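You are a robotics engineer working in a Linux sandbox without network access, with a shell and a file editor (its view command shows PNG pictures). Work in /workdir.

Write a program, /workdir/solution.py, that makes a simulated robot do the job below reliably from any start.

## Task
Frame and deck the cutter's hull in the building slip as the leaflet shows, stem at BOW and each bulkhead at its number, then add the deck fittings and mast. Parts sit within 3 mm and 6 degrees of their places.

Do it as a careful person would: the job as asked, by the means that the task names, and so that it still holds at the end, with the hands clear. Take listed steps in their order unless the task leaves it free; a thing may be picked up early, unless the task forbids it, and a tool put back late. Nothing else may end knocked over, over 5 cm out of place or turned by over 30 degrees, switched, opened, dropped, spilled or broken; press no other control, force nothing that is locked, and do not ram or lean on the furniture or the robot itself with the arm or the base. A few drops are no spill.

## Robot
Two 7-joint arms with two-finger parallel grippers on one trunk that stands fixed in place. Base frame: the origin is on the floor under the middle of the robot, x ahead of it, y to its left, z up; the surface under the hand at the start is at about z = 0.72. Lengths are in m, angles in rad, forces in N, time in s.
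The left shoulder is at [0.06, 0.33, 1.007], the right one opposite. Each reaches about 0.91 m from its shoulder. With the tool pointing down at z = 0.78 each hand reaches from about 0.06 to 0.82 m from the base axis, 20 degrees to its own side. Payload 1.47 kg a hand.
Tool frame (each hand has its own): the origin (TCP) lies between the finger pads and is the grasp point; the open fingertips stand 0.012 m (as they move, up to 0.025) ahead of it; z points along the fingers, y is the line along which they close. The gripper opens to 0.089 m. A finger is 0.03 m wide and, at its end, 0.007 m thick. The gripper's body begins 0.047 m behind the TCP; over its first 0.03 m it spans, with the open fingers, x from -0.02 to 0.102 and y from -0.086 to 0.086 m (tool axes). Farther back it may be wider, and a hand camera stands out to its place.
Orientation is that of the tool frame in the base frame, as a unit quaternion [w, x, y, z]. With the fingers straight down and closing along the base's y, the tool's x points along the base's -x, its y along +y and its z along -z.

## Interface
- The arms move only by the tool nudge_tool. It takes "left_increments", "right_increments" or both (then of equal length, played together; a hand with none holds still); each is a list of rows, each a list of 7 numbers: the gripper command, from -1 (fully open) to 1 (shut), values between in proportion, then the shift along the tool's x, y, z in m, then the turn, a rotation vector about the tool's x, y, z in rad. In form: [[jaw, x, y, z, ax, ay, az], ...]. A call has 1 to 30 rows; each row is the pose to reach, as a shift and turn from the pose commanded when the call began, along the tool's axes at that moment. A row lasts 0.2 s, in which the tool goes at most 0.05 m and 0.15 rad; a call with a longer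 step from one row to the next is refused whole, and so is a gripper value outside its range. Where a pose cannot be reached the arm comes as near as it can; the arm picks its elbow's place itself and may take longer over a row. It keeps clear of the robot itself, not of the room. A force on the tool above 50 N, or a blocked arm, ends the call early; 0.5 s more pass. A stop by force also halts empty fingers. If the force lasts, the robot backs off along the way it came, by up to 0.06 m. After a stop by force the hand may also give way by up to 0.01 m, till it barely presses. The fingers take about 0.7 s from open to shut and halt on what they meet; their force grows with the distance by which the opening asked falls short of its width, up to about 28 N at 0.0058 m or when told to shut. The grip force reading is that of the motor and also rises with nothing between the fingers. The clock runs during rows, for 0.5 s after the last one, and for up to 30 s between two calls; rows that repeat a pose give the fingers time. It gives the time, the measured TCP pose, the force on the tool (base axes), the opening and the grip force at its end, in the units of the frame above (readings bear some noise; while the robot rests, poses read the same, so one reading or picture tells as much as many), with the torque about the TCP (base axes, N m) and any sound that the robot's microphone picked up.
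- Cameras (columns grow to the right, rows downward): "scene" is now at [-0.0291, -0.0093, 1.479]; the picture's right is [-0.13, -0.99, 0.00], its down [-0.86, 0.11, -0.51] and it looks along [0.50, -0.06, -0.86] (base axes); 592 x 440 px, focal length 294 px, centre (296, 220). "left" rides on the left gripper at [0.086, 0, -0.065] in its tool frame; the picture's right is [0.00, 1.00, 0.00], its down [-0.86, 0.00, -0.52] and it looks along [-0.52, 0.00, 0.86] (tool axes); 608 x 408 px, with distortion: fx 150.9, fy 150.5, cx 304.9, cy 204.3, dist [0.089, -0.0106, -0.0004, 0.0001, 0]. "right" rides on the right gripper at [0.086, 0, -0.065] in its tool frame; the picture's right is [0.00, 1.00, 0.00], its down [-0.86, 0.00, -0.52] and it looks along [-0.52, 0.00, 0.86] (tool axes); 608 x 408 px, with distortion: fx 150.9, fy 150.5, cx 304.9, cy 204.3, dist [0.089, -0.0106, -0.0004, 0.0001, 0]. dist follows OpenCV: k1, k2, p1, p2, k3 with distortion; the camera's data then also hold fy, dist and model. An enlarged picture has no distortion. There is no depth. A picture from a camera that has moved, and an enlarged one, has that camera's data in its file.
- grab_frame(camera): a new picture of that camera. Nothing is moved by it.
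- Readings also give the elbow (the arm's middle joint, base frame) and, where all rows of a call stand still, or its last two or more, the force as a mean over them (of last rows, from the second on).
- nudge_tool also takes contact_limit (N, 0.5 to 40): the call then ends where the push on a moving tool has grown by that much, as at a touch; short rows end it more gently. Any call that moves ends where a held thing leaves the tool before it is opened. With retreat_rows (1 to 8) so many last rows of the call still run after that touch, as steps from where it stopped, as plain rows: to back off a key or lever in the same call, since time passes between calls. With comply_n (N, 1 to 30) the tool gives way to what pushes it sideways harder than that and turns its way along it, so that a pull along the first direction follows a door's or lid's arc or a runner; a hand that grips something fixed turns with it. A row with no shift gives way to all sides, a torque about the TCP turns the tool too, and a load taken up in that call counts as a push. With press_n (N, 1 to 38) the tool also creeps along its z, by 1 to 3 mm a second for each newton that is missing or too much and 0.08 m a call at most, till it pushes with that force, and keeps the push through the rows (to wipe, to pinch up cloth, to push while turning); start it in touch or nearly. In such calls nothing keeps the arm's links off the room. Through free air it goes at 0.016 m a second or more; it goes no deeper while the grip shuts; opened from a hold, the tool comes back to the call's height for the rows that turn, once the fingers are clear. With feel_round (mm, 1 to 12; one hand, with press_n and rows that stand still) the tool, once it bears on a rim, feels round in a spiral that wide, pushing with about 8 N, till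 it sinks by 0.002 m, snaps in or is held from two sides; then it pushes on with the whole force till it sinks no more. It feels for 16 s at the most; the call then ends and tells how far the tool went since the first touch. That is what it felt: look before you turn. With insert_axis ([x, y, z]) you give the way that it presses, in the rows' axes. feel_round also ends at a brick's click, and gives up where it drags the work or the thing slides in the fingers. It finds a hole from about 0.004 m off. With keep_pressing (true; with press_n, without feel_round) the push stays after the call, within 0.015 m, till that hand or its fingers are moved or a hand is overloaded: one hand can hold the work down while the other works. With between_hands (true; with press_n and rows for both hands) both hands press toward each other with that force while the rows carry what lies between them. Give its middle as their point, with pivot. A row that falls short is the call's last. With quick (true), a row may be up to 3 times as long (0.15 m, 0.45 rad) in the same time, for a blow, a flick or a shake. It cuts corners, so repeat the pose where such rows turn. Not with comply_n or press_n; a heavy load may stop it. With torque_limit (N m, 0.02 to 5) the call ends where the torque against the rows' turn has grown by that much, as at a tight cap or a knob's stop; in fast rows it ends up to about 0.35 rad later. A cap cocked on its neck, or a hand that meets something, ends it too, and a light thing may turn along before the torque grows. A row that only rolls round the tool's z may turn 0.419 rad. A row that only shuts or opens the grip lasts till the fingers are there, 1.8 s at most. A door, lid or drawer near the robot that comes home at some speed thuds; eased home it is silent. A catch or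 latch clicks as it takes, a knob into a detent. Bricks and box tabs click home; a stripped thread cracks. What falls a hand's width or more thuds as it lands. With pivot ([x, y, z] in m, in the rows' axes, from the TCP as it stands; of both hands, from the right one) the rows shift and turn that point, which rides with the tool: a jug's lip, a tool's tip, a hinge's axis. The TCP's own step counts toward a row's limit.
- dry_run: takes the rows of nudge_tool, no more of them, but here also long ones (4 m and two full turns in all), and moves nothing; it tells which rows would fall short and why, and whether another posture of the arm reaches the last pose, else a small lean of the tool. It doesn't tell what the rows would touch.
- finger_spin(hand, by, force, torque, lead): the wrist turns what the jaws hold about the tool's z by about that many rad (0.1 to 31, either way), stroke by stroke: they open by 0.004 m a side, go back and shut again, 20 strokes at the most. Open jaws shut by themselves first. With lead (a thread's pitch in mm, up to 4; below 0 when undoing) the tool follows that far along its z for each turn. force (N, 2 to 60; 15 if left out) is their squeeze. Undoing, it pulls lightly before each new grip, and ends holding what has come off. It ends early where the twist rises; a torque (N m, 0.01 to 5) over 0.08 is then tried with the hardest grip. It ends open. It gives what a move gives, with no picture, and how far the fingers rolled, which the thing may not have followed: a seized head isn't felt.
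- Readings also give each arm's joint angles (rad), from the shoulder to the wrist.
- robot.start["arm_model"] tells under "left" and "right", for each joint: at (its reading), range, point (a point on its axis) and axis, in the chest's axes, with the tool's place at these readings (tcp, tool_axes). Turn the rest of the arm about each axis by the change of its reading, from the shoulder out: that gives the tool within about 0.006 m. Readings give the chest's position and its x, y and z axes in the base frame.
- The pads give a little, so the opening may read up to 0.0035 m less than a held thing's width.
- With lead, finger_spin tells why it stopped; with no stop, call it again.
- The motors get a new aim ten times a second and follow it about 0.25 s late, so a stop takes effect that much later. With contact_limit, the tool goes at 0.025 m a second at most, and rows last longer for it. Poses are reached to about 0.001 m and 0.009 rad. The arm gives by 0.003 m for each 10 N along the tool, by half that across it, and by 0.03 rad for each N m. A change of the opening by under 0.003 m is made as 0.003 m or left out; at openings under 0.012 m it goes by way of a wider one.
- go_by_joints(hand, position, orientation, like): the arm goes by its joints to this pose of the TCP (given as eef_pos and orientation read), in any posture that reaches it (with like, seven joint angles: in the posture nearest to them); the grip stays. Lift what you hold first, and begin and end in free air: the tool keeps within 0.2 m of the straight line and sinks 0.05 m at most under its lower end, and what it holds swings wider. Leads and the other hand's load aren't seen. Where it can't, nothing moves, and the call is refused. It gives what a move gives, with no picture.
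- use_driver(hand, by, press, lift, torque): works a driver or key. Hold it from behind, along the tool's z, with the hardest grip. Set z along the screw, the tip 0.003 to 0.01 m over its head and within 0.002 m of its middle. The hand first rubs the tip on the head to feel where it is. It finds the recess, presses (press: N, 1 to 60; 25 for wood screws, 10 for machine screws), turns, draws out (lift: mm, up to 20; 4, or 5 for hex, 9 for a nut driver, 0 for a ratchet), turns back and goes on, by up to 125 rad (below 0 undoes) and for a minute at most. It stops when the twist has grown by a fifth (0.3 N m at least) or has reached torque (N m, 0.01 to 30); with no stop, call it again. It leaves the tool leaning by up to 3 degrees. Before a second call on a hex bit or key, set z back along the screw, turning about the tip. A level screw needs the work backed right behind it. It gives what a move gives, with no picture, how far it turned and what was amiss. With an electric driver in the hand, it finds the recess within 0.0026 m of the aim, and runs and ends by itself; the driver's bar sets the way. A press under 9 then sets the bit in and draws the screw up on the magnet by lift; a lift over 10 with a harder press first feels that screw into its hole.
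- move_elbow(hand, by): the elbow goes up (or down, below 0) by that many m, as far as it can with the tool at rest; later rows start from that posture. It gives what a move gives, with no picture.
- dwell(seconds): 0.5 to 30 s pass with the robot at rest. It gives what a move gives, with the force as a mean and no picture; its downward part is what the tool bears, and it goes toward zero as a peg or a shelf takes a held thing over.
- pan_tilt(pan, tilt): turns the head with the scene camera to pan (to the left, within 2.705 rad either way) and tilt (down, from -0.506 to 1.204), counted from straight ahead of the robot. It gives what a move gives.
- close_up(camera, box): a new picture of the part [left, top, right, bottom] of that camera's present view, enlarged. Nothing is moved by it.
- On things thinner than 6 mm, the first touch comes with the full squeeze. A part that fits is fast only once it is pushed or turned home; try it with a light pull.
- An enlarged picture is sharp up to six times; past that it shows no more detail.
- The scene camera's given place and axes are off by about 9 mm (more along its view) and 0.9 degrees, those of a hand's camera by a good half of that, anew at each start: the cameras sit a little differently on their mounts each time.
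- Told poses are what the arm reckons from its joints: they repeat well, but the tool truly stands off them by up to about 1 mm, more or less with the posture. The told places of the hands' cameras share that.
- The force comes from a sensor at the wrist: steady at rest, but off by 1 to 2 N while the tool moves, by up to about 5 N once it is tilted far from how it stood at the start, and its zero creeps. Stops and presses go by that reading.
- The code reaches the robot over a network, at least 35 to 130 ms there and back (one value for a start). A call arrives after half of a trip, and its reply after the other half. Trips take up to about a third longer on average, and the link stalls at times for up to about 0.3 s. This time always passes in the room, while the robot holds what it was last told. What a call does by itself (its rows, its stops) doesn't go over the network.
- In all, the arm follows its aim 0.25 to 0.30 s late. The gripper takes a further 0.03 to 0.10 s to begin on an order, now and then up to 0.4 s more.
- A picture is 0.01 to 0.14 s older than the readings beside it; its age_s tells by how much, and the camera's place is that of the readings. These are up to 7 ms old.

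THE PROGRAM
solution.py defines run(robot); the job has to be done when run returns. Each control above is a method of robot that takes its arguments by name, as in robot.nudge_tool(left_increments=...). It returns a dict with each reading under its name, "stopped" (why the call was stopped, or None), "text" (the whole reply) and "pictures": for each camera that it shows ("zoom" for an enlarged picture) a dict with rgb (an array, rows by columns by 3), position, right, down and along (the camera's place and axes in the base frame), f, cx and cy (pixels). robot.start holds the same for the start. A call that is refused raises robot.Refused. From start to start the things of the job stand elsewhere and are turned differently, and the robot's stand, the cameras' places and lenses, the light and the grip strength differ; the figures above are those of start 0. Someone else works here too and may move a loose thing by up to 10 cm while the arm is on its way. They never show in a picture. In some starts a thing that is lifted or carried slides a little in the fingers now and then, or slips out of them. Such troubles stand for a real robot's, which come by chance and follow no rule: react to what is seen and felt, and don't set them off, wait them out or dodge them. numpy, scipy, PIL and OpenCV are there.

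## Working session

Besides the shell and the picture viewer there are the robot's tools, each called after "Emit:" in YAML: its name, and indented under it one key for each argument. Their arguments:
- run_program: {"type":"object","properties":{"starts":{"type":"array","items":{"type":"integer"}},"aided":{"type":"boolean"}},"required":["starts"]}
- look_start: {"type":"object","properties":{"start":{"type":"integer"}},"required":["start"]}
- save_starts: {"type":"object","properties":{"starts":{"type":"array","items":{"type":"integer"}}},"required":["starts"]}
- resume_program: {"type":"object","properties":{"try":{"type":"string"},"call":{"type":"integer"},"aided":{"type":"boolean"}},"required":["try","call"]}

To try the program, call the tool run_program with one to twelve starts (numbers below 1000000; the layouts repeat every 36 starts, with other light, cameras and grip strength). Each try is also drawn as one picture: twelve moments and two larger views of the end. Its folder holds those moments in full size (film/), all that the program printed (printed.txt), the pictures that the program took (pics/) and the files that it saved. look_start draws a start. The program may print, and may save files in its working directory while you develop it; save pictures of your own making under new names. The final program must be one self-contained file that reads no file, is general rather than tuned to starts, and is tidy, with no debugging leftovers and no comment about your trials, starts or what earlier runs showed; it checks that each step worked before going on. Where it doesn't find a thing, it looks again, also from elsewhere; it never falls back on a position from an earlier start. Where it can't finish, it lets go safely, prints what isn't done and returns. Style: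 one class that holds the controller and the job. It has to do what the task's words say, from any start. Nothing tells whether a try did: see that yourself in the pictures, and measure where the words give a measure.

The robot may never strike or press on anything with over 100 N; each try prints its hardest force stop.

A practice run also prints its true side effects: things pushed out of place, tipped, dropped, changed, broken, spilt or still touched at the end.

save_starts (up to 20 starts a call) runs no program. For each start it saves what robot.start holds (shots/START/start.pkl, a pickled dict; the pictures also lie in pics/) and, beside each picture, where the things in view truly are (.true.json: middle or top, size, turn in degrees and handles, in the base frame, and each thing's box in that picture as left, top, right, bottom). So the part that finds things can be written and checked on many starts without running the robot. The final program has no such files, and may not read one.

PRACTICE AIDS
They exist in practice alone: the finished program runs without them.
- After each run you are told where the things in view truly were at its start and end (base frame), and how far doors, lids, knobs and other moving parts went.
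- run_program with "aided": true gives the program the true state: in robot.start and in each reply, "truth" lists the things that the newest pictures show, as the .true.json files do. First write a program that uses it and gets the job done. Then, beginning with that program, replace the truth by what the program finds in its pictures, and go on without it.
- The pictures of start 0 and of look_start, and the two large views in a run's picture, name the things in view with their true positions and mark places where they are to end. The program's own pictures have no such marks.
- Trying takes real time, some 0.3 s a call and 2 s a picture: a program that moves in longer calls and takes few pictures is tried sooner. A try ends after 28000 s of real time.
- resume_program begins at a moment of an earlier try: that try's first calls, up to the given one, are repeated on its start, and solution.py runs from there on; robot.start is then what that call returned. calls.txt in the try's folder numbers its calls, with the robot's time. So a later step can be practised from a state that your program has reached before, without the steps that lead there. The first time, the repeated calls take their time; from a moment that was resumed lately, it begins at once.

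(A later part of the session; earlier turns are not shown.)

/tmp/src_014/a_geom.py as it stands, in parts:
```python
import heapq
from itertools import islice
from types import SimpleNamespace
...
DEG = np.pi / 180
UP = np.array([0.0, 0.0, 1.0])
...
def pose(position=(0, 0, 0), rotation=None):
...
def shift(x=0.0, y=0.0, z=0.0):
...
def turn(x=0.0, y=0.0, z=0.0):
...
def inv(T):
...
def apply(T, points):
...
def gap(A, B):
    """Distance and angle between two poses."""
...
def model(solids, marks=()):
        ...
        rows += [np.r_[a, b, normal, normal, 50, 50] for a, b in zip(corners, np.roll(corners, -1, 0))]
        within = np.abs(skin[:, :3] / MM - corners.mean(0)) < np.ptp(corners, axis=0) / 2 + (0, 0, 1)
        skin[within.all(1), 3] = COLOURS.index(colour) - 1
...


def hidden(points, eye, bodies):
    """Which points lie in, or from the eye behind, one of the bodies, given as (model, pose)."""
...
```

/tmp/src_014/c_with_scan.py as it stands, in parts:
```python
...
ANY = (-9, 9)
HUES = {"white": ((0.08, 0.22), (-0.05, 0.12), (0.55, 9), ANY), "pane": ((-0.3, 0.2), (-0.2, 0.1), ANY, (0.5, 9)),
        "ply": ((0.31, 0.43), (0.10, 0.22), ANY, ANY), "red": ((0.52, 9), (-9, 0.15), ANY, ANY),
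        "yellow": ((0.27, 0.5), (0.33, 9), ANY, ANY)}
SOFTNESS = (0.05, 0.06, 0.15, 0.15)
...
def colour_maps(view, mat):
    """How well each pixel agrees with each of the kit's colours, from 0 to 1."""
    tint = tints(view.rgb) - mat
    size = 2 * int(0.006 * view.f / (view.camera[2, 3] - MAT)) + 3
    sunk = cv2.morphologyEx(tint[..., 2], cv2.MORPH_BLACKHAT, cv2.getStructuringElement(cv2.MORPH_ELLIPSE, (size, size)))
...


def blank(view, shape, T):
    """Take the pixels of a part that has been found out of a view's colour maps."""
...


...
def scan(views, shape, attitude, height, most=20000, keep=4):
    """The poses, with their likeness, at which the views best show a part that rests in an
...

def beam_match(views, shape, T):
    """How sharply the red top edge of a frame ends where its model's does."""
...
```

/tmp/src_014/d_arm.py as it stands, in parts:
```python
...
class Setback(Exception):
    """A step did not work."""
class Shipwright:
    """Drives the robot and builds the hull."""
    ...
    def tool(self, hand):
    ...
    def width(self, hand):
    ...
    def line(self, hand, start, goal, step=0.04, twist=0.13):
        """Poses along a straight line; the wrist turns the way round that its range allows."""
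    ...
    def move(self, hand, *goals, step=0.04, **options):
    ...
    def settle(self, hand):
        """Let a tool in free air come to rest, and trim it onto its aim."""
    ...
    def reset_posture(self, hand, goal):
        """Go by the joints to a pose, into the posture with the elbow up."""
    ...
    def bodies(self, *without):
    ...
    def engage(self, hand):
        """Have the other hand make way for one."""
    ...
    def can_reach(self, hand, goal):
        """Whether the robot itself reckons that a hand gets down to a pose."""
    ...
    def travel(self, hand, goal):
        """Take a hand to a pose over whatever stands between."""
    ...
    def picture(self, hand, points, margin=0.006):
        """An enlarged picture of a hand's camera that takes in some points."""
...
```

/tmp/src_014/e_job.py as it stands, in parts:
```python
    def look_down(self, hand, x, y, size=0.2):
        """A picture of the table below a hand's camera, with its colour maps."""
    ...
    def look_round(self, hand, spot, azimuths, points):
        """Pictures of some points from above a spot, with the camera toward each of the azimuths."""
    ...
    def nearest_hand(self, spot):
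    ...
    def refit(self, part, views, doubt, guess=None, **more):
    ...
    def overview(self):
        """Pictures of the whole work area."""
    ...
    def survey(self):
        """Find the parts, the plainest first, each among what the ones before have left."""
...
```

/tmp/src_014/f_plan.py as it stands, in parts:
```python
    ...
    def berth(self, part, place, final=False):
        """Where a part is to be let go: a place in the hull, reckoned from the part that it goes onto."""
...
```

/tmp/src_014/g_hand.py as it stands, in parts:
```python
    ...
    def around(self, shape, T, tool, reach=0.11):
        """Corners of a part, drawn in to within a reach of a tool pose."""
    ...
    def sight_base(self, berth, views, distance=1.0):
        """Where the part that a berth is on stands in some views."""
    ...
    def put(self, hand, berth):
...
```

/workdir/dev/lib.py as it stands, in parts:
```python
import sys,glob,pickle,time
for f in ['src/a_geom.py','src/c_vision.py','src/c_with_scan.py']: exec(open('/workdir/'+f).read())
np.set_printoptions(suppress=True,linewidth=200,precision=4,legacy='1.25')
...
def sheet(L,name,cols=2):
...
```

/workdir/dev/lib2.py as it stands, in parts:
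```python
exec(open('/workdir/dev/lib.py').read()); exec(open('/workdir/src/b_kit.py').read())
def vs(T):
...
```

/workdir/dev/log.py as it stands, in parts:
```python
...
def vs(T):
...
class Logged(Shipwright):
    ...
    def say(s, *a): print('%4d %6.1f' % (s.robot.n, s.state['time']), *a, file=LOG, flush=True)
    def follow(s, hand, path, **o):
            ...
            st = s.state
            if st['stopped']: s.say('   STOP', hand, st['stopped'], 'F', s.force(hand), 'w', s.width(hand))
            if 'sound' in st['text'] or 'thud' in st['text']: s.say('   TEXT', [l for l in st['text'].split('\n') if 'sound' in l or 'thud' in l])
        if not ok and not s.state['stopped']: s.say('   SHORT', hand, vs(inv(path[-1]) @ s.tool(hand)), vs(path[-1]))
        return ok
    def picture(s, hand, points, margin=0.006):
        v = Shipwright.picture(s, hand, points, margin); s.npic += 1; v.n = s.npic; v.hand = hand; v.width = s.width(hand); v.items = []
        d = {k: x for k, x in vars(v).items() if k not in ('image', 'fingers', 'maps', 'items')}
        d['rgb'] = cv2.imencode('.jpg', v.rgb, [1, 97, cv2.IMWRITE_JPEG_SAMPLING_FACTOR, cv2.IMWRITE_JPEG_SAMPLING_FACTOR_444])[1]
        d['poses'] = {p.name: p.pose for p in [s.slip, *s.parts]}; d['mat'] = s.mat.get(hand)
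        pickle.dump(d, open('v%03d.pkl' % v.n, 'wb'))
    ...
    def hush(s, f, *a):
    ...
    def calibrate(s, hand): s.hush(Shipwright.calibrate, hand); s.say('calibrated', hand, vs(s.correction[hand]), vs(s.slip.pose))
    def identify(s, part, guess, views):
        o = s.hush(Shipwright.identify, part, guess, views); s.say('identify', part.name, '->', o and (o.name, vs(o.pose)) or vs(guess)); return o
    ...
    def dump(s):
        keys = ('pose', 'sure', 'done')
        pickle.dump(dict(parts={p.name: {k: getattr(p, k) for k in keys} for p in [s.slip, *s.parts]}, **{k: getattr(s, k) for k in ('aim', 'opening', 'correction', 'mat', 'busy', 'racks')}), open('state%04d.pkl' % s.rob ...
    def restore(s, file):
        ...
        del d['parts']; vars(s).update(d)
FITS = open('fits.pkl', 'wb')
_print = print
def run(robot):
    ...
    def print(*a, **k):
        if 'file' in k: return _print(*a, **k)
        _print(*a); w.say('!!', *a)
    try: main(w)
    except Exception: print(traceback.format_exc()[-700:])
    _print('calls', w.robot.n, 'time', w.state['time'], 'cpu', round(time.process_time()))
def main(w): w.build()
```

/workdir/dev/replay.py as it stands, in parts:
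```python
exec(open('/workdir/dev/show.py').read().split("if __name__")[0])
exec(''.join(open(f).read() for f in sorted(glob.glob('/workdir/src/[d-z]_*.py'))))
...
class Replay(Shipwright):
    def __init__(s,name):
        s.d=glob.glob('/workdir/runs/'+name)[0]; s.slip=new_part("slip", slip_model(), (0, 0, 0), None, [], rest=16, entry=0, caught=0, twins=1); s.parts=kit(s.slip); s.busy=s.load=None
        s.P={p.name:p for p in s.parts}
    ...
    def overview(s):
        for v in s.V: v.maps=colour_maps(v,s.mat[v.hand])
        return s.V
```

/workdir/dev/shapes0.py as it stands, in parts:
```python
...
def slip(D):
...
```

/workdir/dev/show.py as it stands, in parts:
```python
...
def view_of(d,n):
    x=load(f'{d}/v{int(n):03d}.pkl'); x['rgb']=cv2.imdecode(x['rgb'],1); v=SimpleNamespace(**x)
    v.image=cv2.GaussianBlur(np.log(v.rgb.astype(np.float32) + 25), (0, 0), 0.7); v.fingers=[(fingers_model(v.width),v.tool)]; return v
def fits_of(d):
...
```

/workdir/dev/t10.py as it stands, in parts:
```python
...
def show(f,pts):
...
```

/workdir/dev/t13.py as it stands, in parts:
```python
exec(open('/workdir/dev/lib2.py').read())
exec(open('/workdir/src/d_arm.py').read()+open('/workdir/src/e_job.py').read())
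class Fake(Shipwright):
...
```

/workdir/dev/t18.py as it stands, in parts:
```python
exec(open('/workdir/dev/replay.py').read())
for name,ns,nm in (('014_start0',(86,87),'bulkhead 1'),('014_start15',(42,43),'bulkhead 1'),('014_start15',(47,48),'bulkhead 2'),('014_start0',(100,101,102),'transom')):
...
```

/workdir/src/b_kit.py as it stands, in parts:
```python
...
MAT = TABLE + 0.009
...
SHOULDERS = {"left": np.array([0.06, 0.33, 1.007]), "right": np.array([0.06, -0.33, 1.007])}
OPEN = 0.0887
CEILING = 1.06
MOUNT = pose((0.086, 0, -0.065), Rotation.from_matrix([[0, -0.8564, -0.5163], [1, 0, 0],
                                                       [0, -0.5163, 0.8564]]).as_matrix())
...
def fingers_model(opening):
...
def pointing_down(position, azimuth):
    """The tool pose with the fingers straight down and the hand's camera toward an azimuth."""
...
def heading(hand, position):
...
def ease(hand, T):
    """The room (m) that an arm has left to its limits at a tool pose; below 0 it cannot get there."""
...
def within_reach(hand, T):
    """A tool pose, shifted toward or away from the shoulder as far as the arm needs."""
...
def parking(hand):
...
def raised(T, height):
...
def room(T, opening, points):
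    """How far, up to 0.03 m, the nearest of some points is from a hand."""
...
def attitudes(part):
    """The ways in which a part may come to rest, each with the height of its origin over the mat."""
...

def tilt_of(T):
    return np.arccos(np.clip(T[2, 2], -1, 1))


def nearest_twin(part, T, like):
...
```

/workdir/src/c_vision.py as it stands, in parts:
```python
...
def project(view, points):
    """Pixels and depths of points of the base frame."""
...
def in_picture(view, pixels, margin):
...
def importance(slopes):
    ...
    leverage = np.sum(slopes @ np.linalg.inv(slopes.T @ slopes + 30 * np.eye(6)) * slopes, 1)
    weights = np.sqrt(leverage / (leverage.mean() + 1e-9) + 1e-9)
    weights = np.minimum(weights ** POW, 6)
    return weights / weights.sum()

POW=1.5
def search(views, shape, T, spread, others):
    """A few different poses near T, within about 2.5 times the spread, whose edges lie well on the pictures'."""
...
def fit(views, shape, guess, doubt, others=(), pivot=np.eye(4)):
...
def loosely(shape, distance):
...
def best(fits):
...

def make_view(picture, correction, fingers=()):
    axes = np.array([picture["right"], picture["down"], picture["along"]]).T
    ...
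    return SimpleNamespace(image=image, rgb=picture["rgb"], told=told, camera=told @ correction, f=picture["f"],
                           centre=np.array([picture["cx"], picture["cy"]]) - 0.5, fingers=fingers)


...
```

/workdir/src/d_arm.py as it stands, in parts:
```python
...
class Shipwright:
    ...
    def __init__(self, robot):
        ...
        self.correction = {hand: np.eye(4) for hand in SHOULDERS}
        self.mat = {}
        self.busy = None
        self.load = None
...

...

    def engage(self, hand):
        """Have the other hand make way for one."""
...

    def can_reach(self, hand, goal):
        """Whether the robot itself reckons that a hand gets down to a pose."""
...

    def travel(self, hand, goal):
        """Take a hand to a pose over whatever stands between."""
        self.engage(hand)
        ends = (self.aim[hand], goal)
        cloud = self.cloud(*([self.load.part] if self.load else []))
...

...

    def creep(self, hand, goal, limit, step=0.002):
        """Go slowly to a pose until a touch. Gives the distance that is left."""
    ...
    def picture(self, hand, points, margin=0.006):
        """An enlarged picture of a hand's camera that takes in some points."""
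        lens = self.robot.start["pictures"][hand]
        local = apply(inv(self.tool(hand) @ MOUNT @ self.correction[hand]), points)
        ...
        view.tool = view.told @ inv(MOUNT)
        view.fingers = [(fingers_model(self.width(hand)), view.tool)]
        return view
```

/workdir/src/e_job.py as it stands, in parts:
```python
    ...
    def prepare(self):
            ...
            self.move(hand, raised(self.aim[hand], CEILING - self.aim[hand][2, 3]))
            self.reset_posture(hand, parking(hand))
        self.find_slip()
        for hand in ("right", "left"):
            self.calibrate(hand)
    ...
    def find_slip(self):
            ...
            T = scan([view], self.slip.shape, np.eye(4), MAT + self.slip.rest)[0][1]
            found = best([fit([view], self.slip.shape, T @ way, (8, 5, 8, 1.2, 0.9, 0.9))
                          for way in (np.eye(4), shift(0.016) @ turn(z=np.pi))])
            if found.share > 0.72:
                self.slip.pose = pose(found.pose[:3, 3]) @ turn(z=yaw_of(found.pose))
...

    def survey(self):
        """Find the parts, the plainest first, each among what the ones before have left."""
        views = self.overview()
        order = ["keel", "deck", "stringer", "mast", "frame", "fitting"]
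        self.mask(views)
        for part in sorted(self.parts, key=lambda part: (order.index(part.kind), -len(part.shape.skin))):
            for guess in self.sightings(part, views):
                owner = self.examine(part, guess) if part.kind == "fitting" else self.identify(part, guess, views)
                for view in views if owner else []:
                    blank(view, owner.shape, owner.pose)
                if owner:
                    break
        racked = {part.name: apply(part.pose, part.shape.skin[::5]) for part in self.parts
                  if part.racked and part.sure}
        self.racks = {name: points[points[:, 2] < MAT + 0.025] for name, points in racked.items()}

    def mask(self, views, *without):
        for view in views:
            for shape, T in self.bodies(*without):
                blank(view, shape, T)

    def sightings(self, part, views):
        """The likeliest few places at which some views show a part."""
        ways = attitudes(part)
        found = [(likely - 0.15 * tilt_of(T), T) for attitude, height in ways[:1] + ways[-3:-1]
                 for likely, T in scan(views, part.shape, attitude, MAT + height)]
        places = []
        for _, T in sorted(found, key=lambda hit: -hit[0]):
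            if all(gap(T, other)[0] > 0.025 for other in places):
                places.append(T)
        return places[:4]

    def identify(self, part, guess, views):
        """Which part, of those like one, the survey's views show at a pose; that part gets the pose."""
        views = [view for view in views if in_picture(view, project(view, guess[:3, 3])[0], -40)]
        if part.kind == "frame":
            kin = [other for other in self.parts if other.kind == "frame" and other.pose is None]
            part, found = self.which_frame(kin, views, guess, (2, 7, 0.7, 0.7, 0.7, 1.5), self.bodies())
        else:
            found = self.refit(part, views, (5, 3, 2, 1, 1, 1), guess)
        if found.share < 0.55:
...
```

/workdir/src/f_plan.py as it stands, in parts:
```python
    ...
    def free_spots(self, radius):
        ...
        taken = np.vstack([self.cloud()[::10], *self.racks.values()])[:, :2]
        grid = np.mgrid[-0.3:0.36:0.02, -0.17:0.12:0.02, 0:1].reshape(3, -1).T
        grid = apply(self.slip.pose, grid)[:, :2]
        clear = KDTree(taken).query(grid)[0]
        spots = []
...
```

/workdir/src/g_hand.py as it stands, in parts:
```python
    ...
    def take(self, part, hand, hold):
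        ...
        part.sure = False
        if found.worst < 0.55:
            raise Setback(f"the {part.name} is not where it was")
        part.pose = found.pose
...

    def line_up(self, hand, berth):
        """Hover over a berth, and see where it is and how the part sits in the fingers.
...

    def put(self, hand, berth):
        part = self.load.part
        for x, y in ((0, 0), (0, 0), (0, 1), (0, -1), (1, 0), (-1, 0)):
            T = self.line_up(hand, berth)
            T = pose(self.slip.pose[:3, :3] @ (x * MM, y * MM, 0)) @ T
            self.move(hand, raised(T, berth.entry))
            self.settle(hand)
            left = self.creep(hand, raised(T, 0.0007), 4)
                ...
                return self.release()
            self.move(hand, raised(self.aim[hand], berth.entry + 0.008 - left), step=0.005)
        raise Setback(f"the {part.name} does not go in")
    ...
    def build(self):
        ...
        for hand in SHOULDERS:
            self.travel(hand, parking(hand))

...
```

```bash
cd /workdir; python3 - <<'E'
s=open('src/c_vision.py').read()
s=s.replace('''    weights = np.sqrt(leverage / (leverage.mean() + 1e-9) + 1e-9)
    weights = np.minimum(weights ** POW, 6)
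    return weights / weights.sum()

POW=1.5
''','''    weights = np.minimum((leverage / (leverage.mean() + 1e-9) + 1e-9) ** 0.75, 6)
    return weights / weights.sum()


''')
open('src/c_vision.py','w').write(s)

s=open('src/c_with_scan.py').read()
s=s.replace('''def beam_match(''','''def colouring(views, shape, T, others):
    """How well the pictures have a model's colours where it would show."""
    index = np.flatnonzero(shape.hues >= 0)
    index = np.random.default_rng(0).choice(index, 600)
    points, agreement = apply(T, shape.skin[index]), [np.zeros(5)]
    for view in views:
        pixels = project(view, points)[0]
        shown = in_picture(view, pixels, 0) & ~hidden(points, view.camera[:3, 3], [(shape, T), *others, *view.fingers])
        column, row = np.round(pixels[shown]).astype(int).T
        agreement.append(view.maps[shape.hues[index[shown]], row, column])
    return np.concatenate(agreement).mean()


def beam_match(''')
open('src/c_with_scan.py','w').write(s)

s=open('src/d_arm.py').read()
s=s.replace('''        self.mat = {}
''','''        self.lens = {hand: robot.grab_frame(camera=hand)["pictures"][hand] for hand in SHOULDERS}
        self.mat = {}
        self.parked = set()
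''')
s=s.replace('lens = self.robot.start["pictures"][hand]','lens = self.lens[hand]')
s=s.replace('''        view.fingers = [(fingers_model(self.width(hand)), view.tool)]''','''        view.fingers = [(fingers_model(self.width(each)), self.tool(each)) for each in SHOULDERS]''')
a=s.index('    def engage(self'); b=s.index('    def can_reach')
s=s[:a]+'''    def park(self, hand):
        if hand not in self.parked:
            self.travel(hand, parking(hand), alone=False)
            self.parked.add(hand)

'''+s[b:]
a=s.index('    def travel(self'); b=s.index('    def creep')
s=s[:a]+'''    def travel(self, hand, goal, alone=True):
        """Take a hand to a pose over whatever stands between; to be alone, it has the other one make way."""
        if alone:
            self.park(OTHER[hand])
            self.busy = hand
        self.parked.discard(hand)
        cloud = self.cloud(*([self.load.part] if self.load and self.load.hand == hand else []))
        for attempt in range(3):
            ends = (self.aim[hand], goal)
            for height in np.arange(max(T[2, 3] for T in ends), CEILING + 0.1, 0.015):
                over = [within_reach(hand, raised(T, height - T[2, 3])) if height > T[2, 3] + 0.03
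                        else raised(T, height - T[2, 3]) for T in ends]
                if all(self.passes(hand, T, cloud) for T in self.line(hand, *over, step=0.025)):
                    break
            if self.move(hand, *over, goal):
                return self.settle(hand)
            if attempt < 2:
                self.untangle(hand, goal if attempt == 0 else parking(hand))
        raise Setback(f"the {hand} hand cannot get where it should")

    def untangle(self, hand, goal):
        """Raise an arm that has got stuck, and bring it anew to high over a pose."""
        here, there = (within_reach(hand, raised(T, CEILING - T[2, 3])) for T in (self.aim[hand], goal))
        self.move(hand, raised(self.aim[hand], 0.05), here)
        try:
            self.reset_posture(hand, there)
        except self.robot.Refused:
            pass

    def passes(self, hand, T, cloud):
        """Whether a hand at a pose is well clear of a cloud, with its load, which may have sagged."""
        if room(T, self.opening[hand], cloud) < 0.01:
            return False
        if not self.load or self.load.hand != hand:
            return True
        corners = apply(T @ self.load.held, self.load.part.shape.corners)
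        low, high = corners.min(0) - (0.02, 0.02, 0.01 + sag(self.load)), corners.max(0) + (0.02, 0.02, 1)
        return not np.all((cloud > low) & (cloud < high), 1).any()

'''+s[b:]
open('src/d_arm.py','w').write(s)

s=open('src/b_kit.py').read()
s=s.replace('OPEN = 0.0887','OTHER = {"left": "right", "right": "left"}\nOPEN = 0.0887')
s+='''

def sag(load):
    """How far an end of a held part may hang lower than it was last seen."""
    return 0.005 + 0.2 * np.abs(apply(load.held, load.part.shape.corners)[:, 0]).max()
'''
open('src/b_kit.py','w').write(s)

s=open('src/e_job.py').read()
s=s.replace('''            found = best([fit([view], self.slip.shape, T @ way, (8, 5, 8, 1.2, 0.9, 0.9))
                          for way in (np.eye(4), shift(0.016) @ turn(z=np.pi))])
            if found.share > 0.72:''','''            view = self.picture("right", apply(T, self.slip.shape.corners), 0.04)
            found = best([self.refit(self.slip, [view], (8, 5, 8, 1.2, 0.9, 0.9), T @ way)
                          for way in (np.eye(4), shift(0.016) @ turn(z=np.pi))])
            if found.share > 0.68:''')
s=s[:s.index('    def survey(self):')]
s+='''    def survey(self):
        """Find the parts, the plainest first, each among what the ones before have left."""
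        views = self.overview()
        order = ["keel", "deck", "stringer", "mast", "frame", "fitting"]
        parts = sorted(self.parts, key=lambda part: (order.index(part.kind), -len(part.shape.skin)))
        for part in 2 * parts:
            if not part.sure and part.kind != "fitting":
                self.recognise(part, views)
        for part in parts:
            if part.sure:
                points = apply(part.pose, part.shape.skin[::5])
                self.racks[part.name] = points[points[:, 2] < MAT + 0.025]
        for part in parts:
            if not part.sure:
                self.seek(part, views)

    def mask(self, views, *without):
        """Take the parts whose places are known out of the colour maps of some views."""
        for view in views:
            for shape, T in self.bodies(*without):
                if not any(T is done for done in view.masked):
                    blank(view, shape, T)
                    view.masked.append(T)

    def mat_area(self):
        """The least and greatest x and y of the slip and of the parts' stands."""
        points = np.vstack([apply(self.slip.pose, self.slip.shape.corners), *self.racks.values()])
        return points[:, :2].min(0), points[:, :2].max(0)

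    def sightings(self, part, views, ways):
        """The likeliest few places at which some views show a part that rests in one of some ways."""
        self.mask(views, part)
        found = []
        for attitude, height in ways:
            for likely, T in scan(views, part.shape, attitude, MAT + height):
                outside = np.linalg.norm(T[:2, 3] - np.clip(T[:2, 3], *self.mat_area())) if self.racks else 0
                found.append((likely - 0.1 * tilt_of(T) - 3 * max(0, outside - 0.06), T))
        places = []
        for _, T in sorted(found, key=lambda hit: -hit[0]):
            if all(gap(T, other)[0] > 0.025 for other in places):
                places.append(T)
        return places[:4]

    def settle_on(self, part, T):
        """Note where a part is. Of the poses that look alike, the one nearest to the kit's own counts."""
        part.pose, part.sure = nearest_twin(part, T, self.slip.pose @ turn(z=0.7)), True

    def recognise(self, part, views):
        """Find a part on its stand in wide views; for a frame, any of those that are still missing."""
        guesses = self.sightings(part, views, attitudes(part)[:1])
        if part.kind != "frame":
            ways = [np.eye(4)] if len(part.twins) > 1 else [np.eye(4), turn(z=np.pi)]
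            found = best([self.refit(part, views, (5, 3, 2, 1, 1, 1), T @ way) for T in guesses for way in ways])
            if found.share > 0.72:
                self.settle_on(part, found.pose)
            return
        for T in guesses:
            near = [view for view in views if in_picture(view, project(view, T[:3, 3])[0], -40)]
            fits = [(frame, self.refit(frame, near, (2, 7, 0.7, 0.7, 0.7, 1.5), T)) for frame in self.kin(part)]
            for frame, found in sorted(fits, key=lambda pair: -pair[1].share):
                if found.share > 0.62 and beam_match(near, frame.shape, found.pose) > 0.28:
                    self.settle_on(frame, found.pose)
                    break

    def kin(self, part):
        """The parts not yet found that could be taken for one."""
        return [other for other in self.parts if other.pose is None and other.kind == part.kind == "frame"
                or other is part and not part.sure]

    def seek(self, part, views):
        """Look closely at the places where some wide views may show a part. Tells whether it was found."""
        ways = attitudes(part)
        for guess in self.sightings(part, views, ways[:2] + ways[-3:-1]):
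            if not part.sure:
                self.examine(part, guess)
        return part.sure

    def examine(self, part, guess):
        """Look closely at where a part may be, and note it, or its kin, if it is there."""
        corners = apply(guess, part.shape.corners)
        size = np.ptp(corners, axis=0).max()
        spot = np.r_[(corners.min(0) + corners.max(0))[:2] / 2, corners[:, 2].max() + max(0.085, 0.5 * size)]
        hand = self.nearest_hand(spot)
        points = np.vstack([corners + (x, y, 0) for x in (-0.02, 0.02) for y in (-0.02, 0.02)])
        views = self.look_round(hand, spot, heading(hand, spot) + np.array([-1.2, 0, 1.2]), points)
        owner, found = self.make_out(part, hand, views, guess)
        if found.share > 0.62 and colouring(views, owner.shape, found.pose, self.bodies(owner)) > 0.35:
            self.settle_on(owner, found.pose)

    def make_out(self, part, hand, views, guess):
        """The best fit of a part, or of its kin, that may lie anywhere and anyhow in some close views."""
        for view in views:
            view.maps = colour_maps(view, self.mat[hand])
        self.mask(views, part)
        hits = [scan(views, part.shape, attitude, MAT + height, 2000, 1)[0] for attitude, height in attitudes(part)]
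        fits = []
        for T in [guess, hits[0][1], *(T for _, T in sorted(hits[1:], key=lambda hit: -hit[0]))]:
            fits += [self.refit(part, views, loosely(part.shape, 4), T @ way) for way in look_alikes(part)]
            if len(fits) > 3 and best(fits).share > 0.72:
                break
        T = best(fits).pose
        fits = [(other, self.refit(other, views, loosely(other.shape, 2), T @ way))
                for other in self.kin(part) for way in look_alikes(other)]
        return max(fits, key=lambda pair: pair[1].share)

    def find(self, part):
        """Make sure of where a part is, looking ever more widely."""
        last, part.pose = part.pose, None
        if last is not None:
            self.examine(part, last)
        if not part.sure and last is not None:
            self.seek(part, [self.look_down(self.nearest_hand(last[:3, 3]), *last[:2, 3])])
        if not part.sure and not self.seek(part, self.overview()):
            raise Setback(f"the {part.name} was not found")
'''
s=s.replace('''            self.reset_posture(hand, parking(hand))
''','''            self.reset_posture(hand, parking(hand))
            self.parked.add(hand)
''')
open('src/e_job.py','w').write(s)
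s=open('src/c_vision.py').read()
s=s.replace('- 0.5, fingers=fingers)','- 0.5, masked=[])').replace('def make_view(picture, correction, fingers=()):','def make_view(picture, correction):')
open('src/c_vision.py','w').write(s)
s=open('src/b_kit.py').read()
s=s.replace('''def tilt_of(T):''','''def look_alikes(part):
    """Turns of a part after which it looks nearly, but not quite, the same."""
    if part.kind == "fitting":
        return [np.eye(4), turn(z=np.pi / 2)]
    return [np.eye(4)] if len(part.twins) > 1 else [np.eye(4), turn(z=np.pi)]


def tilt_of(T):''')
open('src/b_kit.py','w').write(s)
s=open('src/e_job.py').read()
s=s.replace('''            ways = [np.eye(4)] if len(part.twins) > 1 else [np.eye(4), turn(z=np.pi)]
            found = best([self.refit(part, views, (5, 3, 2, 1, 1, 1), T @ way) for T in guesses for way in ways])''','''            found = best([self.refit(part, views, (5, 3, 2, 1, 1, 1), T @ way)
                          for T in guesses for way in look_alikes(part)])''')
open('src/e_job.py','w').write(s)

s=open('src/f_plan.py').read()
s=s.replace("                self.engage(hand)\n","                self.park(OTHER[hand])\n")
s=s.replace('''        grid = np.mgrid[-0.3:0.36:0.02, -0.17:0.12:0.02, 0:1].reshape(3, -1).T
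        grid = apply(self.slip.pose, grid)[:, :2]
''','''        low, high = self.mat_area()
        grid = np.mgrid[low[0] + 0.015:high[0] - 0.015:0.01, low[1] + 0.015:high[1] - 0.015:0.01].reshape(2, -1).T
''')
open('src/f_plan.py','w').write(s)

s=open('src/g_hand.py').read()
a=s.index('    def line_up('); b=s.index('    def put(')
s=s[:a]+'''    def post_lookout(self, hand, T):
        """Bring the other hand to where its camera sees the face of the plate that a hand holds at a pose."""
        other, posts, cloud = OTHER[hand], [], self.cloud()
        target = T[:3, 3] - 0.03 * UP
        for azimuth in np.arange(0, 360, 15) * DEG:
            away = np.array([np.cos(azimuth), np.sin(azimuth), 0])
            facing = abs(away @ T[:3, 1])
            for distance, swing in product((0.36, 0.42, 0.5), (0, -0.5, 0.5)):
                post = pointing_down((0, 0, 0), azimuth + swing) @ turn(y=-25 * DEG)
                post[:3, 3] = target + distance * (0.82 * away + 0.57 * UP) - post[:3, :3] @ MOUNT[:3, 3]
                side = (post[1, 3] - T[1, 3]) * np.sign(SHOULDERS[other][1])
                if facing > 0.3 and side > 0.1 and ease(other, post) > 0.03 and room(post, OPEN, cloud) > 0.02:
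                    posts.append((facing - 2 * distance - 0.2 * abs(swing) + min(side, 0.2), len(posts), post))
        for _, _, post in sorted(posts, reverse=True)[:8]:
            if self.can_reach(other, post):
                self.opening[other] = OPEN
                return self.travel(other, post, alone=False)
        raise Setback(f"the {other} hand finds no place to watch from")

    def line_up(self, hand, berth):
        """Hover over a berth, and see where it is and how the part sits in the fingers.
        Gives the tool pose at which the part is home."""
        load, part, origin = self.load, self.load.part, berth.origin
        for _ in range(4):
            goal = origin @ berth.place
            T = goal @ inv(load.held)
            points = np.vstack([self.around(part.shape, P, T) for P in (part.pose, goal)])
            views = [self.picture(hand, points, 0.012)]
            if berth.base:
                origin = self.sight_base(berth, views).pose
            if OTHER[hand] not in self.parked:
                points = np.vstack([apply(P, part.shape.corners) for P in (part.pose, goal)])
                views.append(self.picture(OTHER[hand], np.r_[points, points - 0.04 * UP], 0.015))
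                seen = self.refit(berth.base, views[1:], (1.5, 1.5, 1.5, 0.2, 0.2, 0.2), origin, pivot=berth.place)
                views[1].camera = origin @ inv(seen.pose) @ views[1].camera
            guess = views[0].tool @ load.held
            found = best([self.refit(part, views, (slide, 0.3, slide, 0.7, 1.5 * slide, 1), guess, pivot=inv(load.held))
                          for slide in (1, 5)])
            load.held, part.pose = inv(views[0].tool) @ found.pose, found.pose
            T = origin @ berth.place @ inv(load.held)
            hover = raised(T, berth.entry + 0.005)
            distance, angle = gap(hover, self.aim[hand])
            self.move(hand, raised(hover, max(0, self.aim[hand][2, 3] - hover[2, 3])), hover)
            self.settle(hand)
            if distance < 0.004 and angle < 2 * DEG:
                break
        return T

'''+s[b:]
s=s.replace('''        part = self.load.part
        for x, y in''','''        part = self.load.part
        T = berth.origin @ berth.place @ inv(self.load.held)
        self.travel(hand, raised(T, berth.entry + 0.005 + sag(self.load)))
        if part.kind in ("keel", "frame", "stringer"):
            self.post_lookout(hand, raised(T, berth.entry))
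        for x, y in''')
s=s.replace("berth.entry + 0.008 - left","berth.entry + 0.005 - left")
s=s.replace('''        if found.worst < 0.55:
''','''        if found.worst < 0.55 or part.kind == "frame" and beam_match(views, part.shape, found.pose) < 0.25:
''')
s=s.replace('''            self.travel(hand, parking(hand))''','''            self.park(hand)''')
open('src/g_hand.py','w').write(s)

s=open('dev/log.py').read()
s=s.replace("vs(path[-1]))\n        return ok","vs(path[-1]), s.state[hand + '_joint angles'], [l for l in s.state['text'].split('\\n') if 'row' in l or 'reach' in l])\n        return ok")
s=s.replace("st['stopped'], 'F'","st['stopped'][:75], 'F'")
a=s.index('    def identify'); b=s.index('    def can_reach')
s=s[:a]+'''    def recognise(s, part, views): s.hush(Shipwright.recognise, part, views)
    def settle_on(s, part, T): Shipwright.settle_on(s, part, T); s.say('found', part.name, vs(part.pose))
    def make_out(s, part, hand, views, guess):
        o, f = s.hush(Shipwright.make_out, part, hand, views, guess); s.say('make_out', part.name, '->', o.name, 'v%s' % [v.n for v in views], vs(f.pose), 'tilt %.0f sh %.2f/%.2f col %.2f' % (np.degrees(tilt_of(f.pose)), f.share, f.worst, colouring(views, o.shape, f.pose, s.bodies(o))))
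        pickle.dump((o.name, [v.n for v in views], guess, f.pose, None, {}), FITS); FITS.flush(); return o, f
'''+s[b:]
s=s.replace("'busy', 'racks')","'busy', 'racks', 'parked')").replace("('image', 'fingers', 'maps', 'items')","('image', 'fingers', 'maps', 'items', 'masked')")
s=s.replace("d['mat'] = s.mat.get(hand)","d['mat'] = s.mat.get(hand); d['hands'] = [(s.width(h), s.tool(h)) for h in SHOULDERS]")
s=s.replace("except Exception: print(traceback.format_exc()[-700:])","except Setback as e: print('GAVE UP', e)\n    except Exception: print(traceback.format_exc()[-500:])")
s=s.replace("        _print(*a); w.say('!!', *a)","        w.say('!!', *a); NOTES.append(' '.join(map(str, a)))").replace("FITS = open(","NOTES = []\nFITS = open(").replace("    _print('calls'","    _print(' '.join(NOTES)[-600:]); _print('done', sum(p.done for p in w.parts), 'calls'")
open('dev/log.py','w').write(s)
s=open('dev/show.py').read()
s=s.replace("v.fingers=[(fingers_model(v.width),v.tool)]; return v","v.fingers=[(fingers_model(a),b) for a,b in x.get('hands',[(v.width,v.tool)])]; v.masked=[]; v.n=int(n); return v")
open('dev/show.py','w').write(s)
s=open('dev/replay.py').read()
s=s.replace("s.busy=s.load=None","s.busy=s.load=None; s.racks={}").replace("v.maps=colour_maps(v,s.mat[v.hand])","v.maps=colour_maps(v,s.mat[v.hand]); v.masked=[]")
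open('dev/replay.py','w').write(s)
E
sed -i 's/^from itertools import islice/from itertools import islice, product/' src/a_geom.py
cat > dev/t19.py <<'E'
exec(open('/workdir/dev/replay.py').read())
class R(Replay):
    def settle_on(s,part,T):
        Replay.settle_on(s,part,T); e=min(1000*gap(T,X)[0] for k,X in s.true.items() if k==part.name or 'stringer' in k and part.kind=='stringer'); s.out.append(part.name[-3:]+('' if e<3 else '(ERR %.0f)'%e))
    def seek(s,part,views):
        ways=attitudes(part); G=s.sightings(part,views,ways[:2]+ways[-3:-1]); print('  seek',part.name,[(int(T[0,3]*1000),int(T[1,3]*1000),int(np.degrees(tilt_of(T)))) for T in G])
for name in sys.argv[1:]:
    w=R(name); w.out=[]; t=time.time(); print('##',name); w.survey(); print(' '.join(w.out),round(time.time()-t),flush=True)
E
export OMP_NUM_THREADS=1; python3 dev/t19.py 014_start0 014_start8 013_start3 > /tmp/a 2>&1 & python3 dev/t19.py 014_start29 014_start15 013_start0 > /tmp/b 2>&1; wait; cat /tmp/a /tmp/b
```

```text
## 014_start0
  seek grating [(244, -419, 20), (191, -526, 100), (203, 96, 89), (552, 443, 100)]
  seek companion [(253, 109, 0), (316, -458, 20), (302, -482, 20)]
  seek windlass [(251, 101, 0), (310, -468, 0), (260, 125, 100), (524, 433, 89)]
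  seek skylight [(222, -373, 0), (222, -455, 0), (271, 328, 0), (235, 286, 0)]
eel eck eck ger ger ast d 5 d 4 d 3 d 7 d 6 d 2 d 8 d 9 d 1 som 42
## 014_start8
  seek starboard stringer [(408, -84, 0), (409, -51, 0), (409, -22, 0), (408, -120, 0)]
  seek grating [(353, -540, 20), (241, -583, 100), (633, 382, 100), (232, -18, 89)]
  seek companion [(314, -104, 0), (469, -391, 20), (478, -416, 89), (592, 407, 100)]
  seek windlass [(473, -399, 0), (312, -111, 0)]
  seek skylight [(273, 132, 0), (274, -123, 100), (272, 176, 0), (272, -206, 0)]
eel eck eck ger ast d 4 d 5 d 7 d 6 d 3 d 8 d 2 d 9 som d 1 48
## 013_start3
  seek grating [(405, -458, 20), (292, -479, 100), (293, 279, 100), (642, 496, 100)]
  seek companion [(355, -10, 0), (322, -310, 89), (334, 3, 20), (297, -312, 20)]
  seek windlass [(356, -17, 0), (306, -302, 0), (500, 484, 89)]
  seek skylight [(380, -121, 0), (324, -41, 100), (370, 387, 0), (322, -356, 0)]
eel eck eck ger ger ast d 4 d 5 d 3 d 8 d 6 d 2 d 7 d 9 d 1 som 41
## 014_start29
  seek mast [(585, -503, 0), (357, -586, 0)]
  seek grating [(339, -570, 20), (240, -677, 100), (255, -340, 100), (571, -476, 0)]
  seek companion [(312, -268, 0), (470, -491, 20), (478, -517, 89), (575, 306, 100)]
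  seek windlass [(473, -500, 0), (318, -267, 0), (580, 283, 89), (506, 283, 89)]
  seek skylight [(332, -65, 0), (275, -289, 100), (275, 90, 100), (275, -181, 100)]
eel eck eck ger ger d 5 d 4 d 3 d 7 d 6 d 8 d 2 d 9 d 1 som 41
## 014_start15
  seek mast [(736, -399, 0), (485, -585, 0), (452, -577, 0)]
  seek grating [(463, -587, 20), (874, -68, 100), (865, -203, 100), (849, -324, 100)]
  seek companion [(437, -43, 0), (426, -486, 89), (395, -496, 20), (844, -238, 100)]
  seek windlass [(440, -40, 0), (408, -484, 0), (839, -225, 89), (867, -34, 89)]
  seek skylight [(467, 91, 0), (425, -443, 0), (427, -393, 100), (427, -205, 100)]
eel eck eck ger ger d 5 d 4 d 7 d 3 d 6 d 2 d 8 d 9 d 1 som 37
## 013_start0
  seek mast [(535, -347, 0), (255, -438, 0), (262, -411, 0)]
  seek grating [(244, -419, 20), (189, -528, 100), (519, -324, 0), (551, -330, 20)]
  seek companion [(252, 111, 0), (315, -457, 20), (302, -479, 89)]
  seek windlass [(251, 101, 0), (312, -471, 0), (526, 434, 89)]
  seek skylight [(227, 37, 0), (290, 337, 100), (222, -21, 0), (223, -121, 0)]
eel eck eck ger ger d 5 d 4 d 7 d 3 d 6 d 2 d 8 d 9 d 1 som 57
```

```bash
cd /workdir; cat > dev/t20.py <<'E'
exec(open('/workdir/dev/replay.py').read())
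w=Replay('014_start0'); V=w.overview(); L=[]
for i in (2,3,6,7):
    v=V[i]; L+= [v.rgb[...,::-1].copy(), (np.dstack([v.maps[1],v.maps[0]*.6,v.maps[1]])*255).astype(np.uint8)]
sheet([cv2.resize(l,None,fx=.75,fy=.75) for l in L],'m',4)
p=w.P['skylight']
for a,h in attitudes(p):
    t=time.time(); print(int(np.degrees(tilt_of(a))),[('%.2f'%s,int(T[0,3]*1000),int(T[1,3]*1000)) for s,T in scan(V,p.shape,a,MAT+h)],round(time.time()-t,1))
E
python3 dev/t20.py
```

```text
0 [('0.45', 422, 87), ('0.43', 475, 89), ('0.42', 475, -285), ('0.41', 421, -285)] 1.7
20 [('0.39', 475, -284), ('0.38', 420, 86), ('0.37', 424, -285), ('0.36', 476, 87)] 1.6
20 [('0.52', 424, 86), ('0.48', 474, -284), ('0.43', 472, 88), ('0.43', 422, -284)] 1.7
20 [('0.49', 425, 87), ('0.45', 420, 38), ('0.42', 218, 226), ('0.41', 218, -93)] 1.7
20 [('0.49', 424, 88), ('0.47', 476, 89), ('0.45', 474, -286), ('0.44', 420, -282)] 1.7
37 [('0.47', 475, 92), ('0.39', 271, 337), ('0.39', 417, 86), ('0.38', 480, -285)] 1.6
37 [('0.46', 478, -289), ('0.46', 425, 88), ('0.45', 479, 87), ('0.42', 219, -99)] 1.7
37 [('0.51', 475, 90), ('0.51', 422, 89), ('0.48', 476, -289), ('0.38', 419, -285)] 1.7
37 [('0.52', 419, 88), ('0.44', 220, 243), ('0.43', 220, -97), ('0.43', 426, -283)] 1.6
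100 [('0.51', 474, 82), ('0.49', 477, 104), ('0.47', 290, 336), ('0.45', 225, -135)] 1.7
89 [('0.37', 283, 263), ('0.37', 453, 271), ('0.37', 547, 44), ('0.36', 283, 228)] 1.7
180 [('0.43', 271, -356), ('0.41', 386, -501), ('0.40', 364, -499), ('0.39', 421, 86)] 1.9
```

View /workdir/pics/m.png

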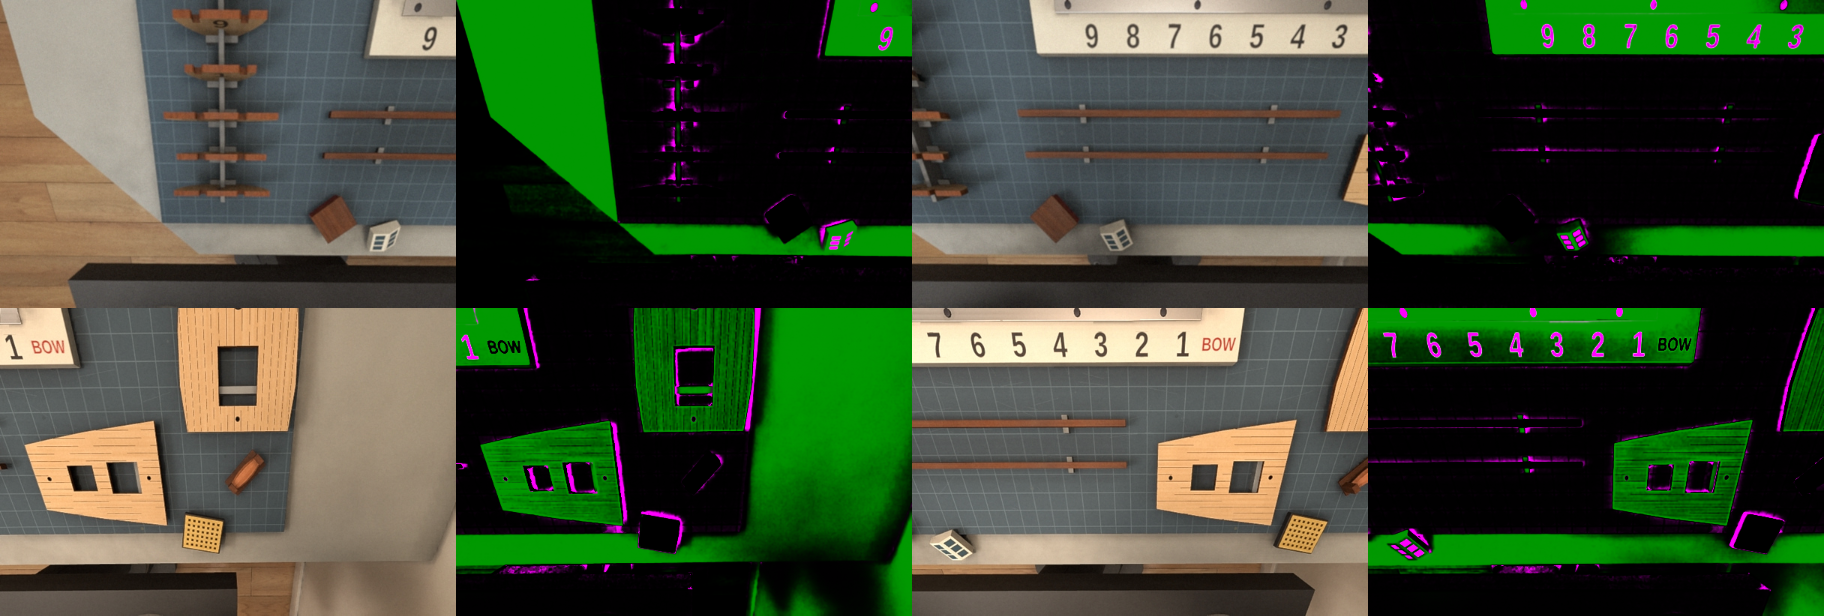

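```bash
cd /workdir; python3 - <<'E'
s=open('src/c_with_scan.py').read()
s=s.replace('"pane": ((-0.3, 0.2), (-0.2, 0.1), ANY, (0.5, 9))','"pane": ((-0.5, 0.08), (-0.2, 0.1), (-0.4, 9), (0.5, 9))')
a=s.index('    size = 2 * int(0.006'); b=s.index('def blank')
s=s[:a]+'''    scale = view.f / (view.camera[2, 3] - MAT)
    pane, bar = (cv2.getStructuringElement(cv2.MORPH_ELLIPSE, [2 * int(radius * scale) + 3] * 2)
                 for radius in (0.006, 0.004))
    tint = np.dstack([tint, cv2.morphologyEx(tint[..., 2], cv2.MORPH_BLACKHAT, pane)])
    misses = [(tint - np.clip(tint, *np.array(ranges).T)) / SOFTNESS for ranges in HUES.values()]
    maps = np.exp(-0.5 * np.sum(np.square(misses), -1)).astype(np.float32)
    maps[1] = cv2.morphologyEx(maps[1], cv2.MORPH_CLOSE, bar)
    return maps


'''+s[b:]
s=s.replace('''from 0 to 1."""
    tint = tints''','''from 0 to 1. Panes take in the bars between them."""
    tint = tints''')
open('src/c_with_scan.py','w').write(s)
s=open('src/a_geom.py').read()
s=s.replace("/ 2 + (0, 0, 1)","/ 2 + (1, 3, 1.5)")
open('src/a_geom.py','w').write(s)
s=open('src/e_job.py').read()
old=s[s.index('        for part in parts:\n            if part.sure:'):s.index('    def mask(')]
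s=s.replace(old,'''        for part in parts:
            if part.sure or self.seek(part, views):
                points = apply(part.pose, part.shape.skin[::5])
                self.racks[part.name] = points[(points[:, 2] < MAT + 0.025) & part.racked]

''')
s=s.replace('''        """The least and greatest x and y of the slip and of the parts' stands."""''','''        """The least and greatest x and y of the slip and of the stands that have been found."""''')
s=s.replace('''outside = np.linalg.norm(T[:2, 3] - np.clip(T[:2, 3], *self.mat_area())) if self.racks else 0''','''outside = np.linalg.norm(T[:2, 3] - np.clip(T[:2, 3], *self.mat_area())) * (not part.racked)''')
open('src/e_job.py','w').write(s)
E
cat > dev/t21.py <<'E'
exec(open('/workdir/dev/replay.py').read())
for name in sys.argv[1:]:
    w=Replay(name); V=w.overview(); p=w.P['skylight']
    for k,T in w.true.items(): w.P[k].pose=T
    w.mask(V); print(name,[('%.2f'%s,int(T[0,3]*1000),int(T[1,3]*1000)) for s,T in scan(V,p.shape,np.eye(4),MAT+p.rest)])
    if name.startswith('013'):
      for i,nm in enumerate(['skylight','companion','grating','windlass']):
        if not glob.glob(w.d+f'/near{i}_0.pkl'): continue
        U=[LV(w.d+f'/near{i}_{j}.pkl') for j in range(3)]
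        for other in ['skylight','companion','grating','windlass']:
            if other!=nm and name!='013_start15': continue
            for v in U: v.masked=[]
            q=w.P[other]; t=time.time(); g=pose((*U[1].tool[:2,3],MAT+q.rest)); o,f=w.make_out(q,U[0].hand,U,g); print('  ',nm,other,'sh %.2f col %.2f n %d t %.0f'%(f.share,colouring(U,q.shape,f.pose,w.bodies(q)),f.count,time.time()-t),flush=True)
E
export OMP_NUM_THREADS=1; python3 dev/t21.py 014_start0 014_start8 013_start3 013_start0 013_start29 > /tmp/a 2>&1 & python3 dev/t21.py 014_start29 013_start15 > /tmp/b 2>&1; wait; cat /tmp/a /tmp/b
```

```text
014_start0 [('0.28', 231, 39), ('0.21', 211, 32), ('0.15', 397, -460), ('0.14', 370, -461)]
014_start8 [('0.37', 273, 127), ('0.18', 295, 126), ('0.16', 310, -416), ('0.10', 415, -555)]
013_start3 [('0.69', 379, -124), ('0.19', 469, -411), ('0.18', 501, -411), ('0.18', 380, -144)]
   skylight skylight sh 0.91 col 0.55 n 882 t 5
   companion companion sh 0.89 col 0.89 n 262 t 3
   grating grating sh 0.93 col 0.87 n 1413 t 4
   windlass windlass sh 0.90 col 0.85 n 596 t 4
013_start0 [('0.32', 231, 36), ('0.19', 208, 40), ('0.09', 512, 69), ('0.08', 372, -468)]
   skylight skylight sh 0.79 col 0.61 n 819 t 5
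   companion companion sh 0.84 col 0.86 n 274 t 3
   grating grating sh 0.92 col 0.80 n 1391 t 4
013_start29 [('0.67', 331, -62), ('0.23', 334, -82), ('0.21', 420, -612), ('0.17', 451, -612)]
   skylight skylight sh 0.94 col 0.57 n 844 t 4
   companion companion sh 0.83 col 0.89 n 243 t 3
   grating grating sh 0.90 col 0.88 n 1408 t 4
014_start29 [('0.64', 334, -68), ('0.30', 323, -51), ('0.27', 353, -58), ('0.12', 451, -610)]
013_start15 [('0.66', 464, 91), ('0.31', 475, 110), ('0.17', 571, -512), ('0.15', 600, -512)]
   skylight skylight sh 0.91 col 0.65 n 870 t 5
   skylight companion sh 0.47 col 0.25 n 74 t 7
   skylight grating sh 0.48 col 0.53 n 32 t 7
   skylight windlass sh 0.47 col 0.33 n 82 t 7
   companion skylight sh 0.69 col 0.28 n 37 t 8
   companion companion sh 0.85 col 0.94 n 388 t 3
   companion grating sh 0.50 col 0.08 n 27 t 7
   companion windlass sh 0.29 col 0.87 n 371 t 9
   grating skylight sh 0.28 col 0.18 n 215 t 9
   grating companion sh 0.49 col 0.05 n 102 t 7
   grating grating sh 0.96 col 0.88 n 1390 t 4
   grating windlass sh 0.79 col 0.09 n 7 t 7
   windlass skylight sh 0.78 col 0.18 n 21 t 8
   windlass companion sh 0.33 col 0.35 n 647 t 10
   windlass grating sh 0.53 col 0.49 n 82 t 8
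   windlass windlass sh 0.86 col 0.85 n 602 t 4
```

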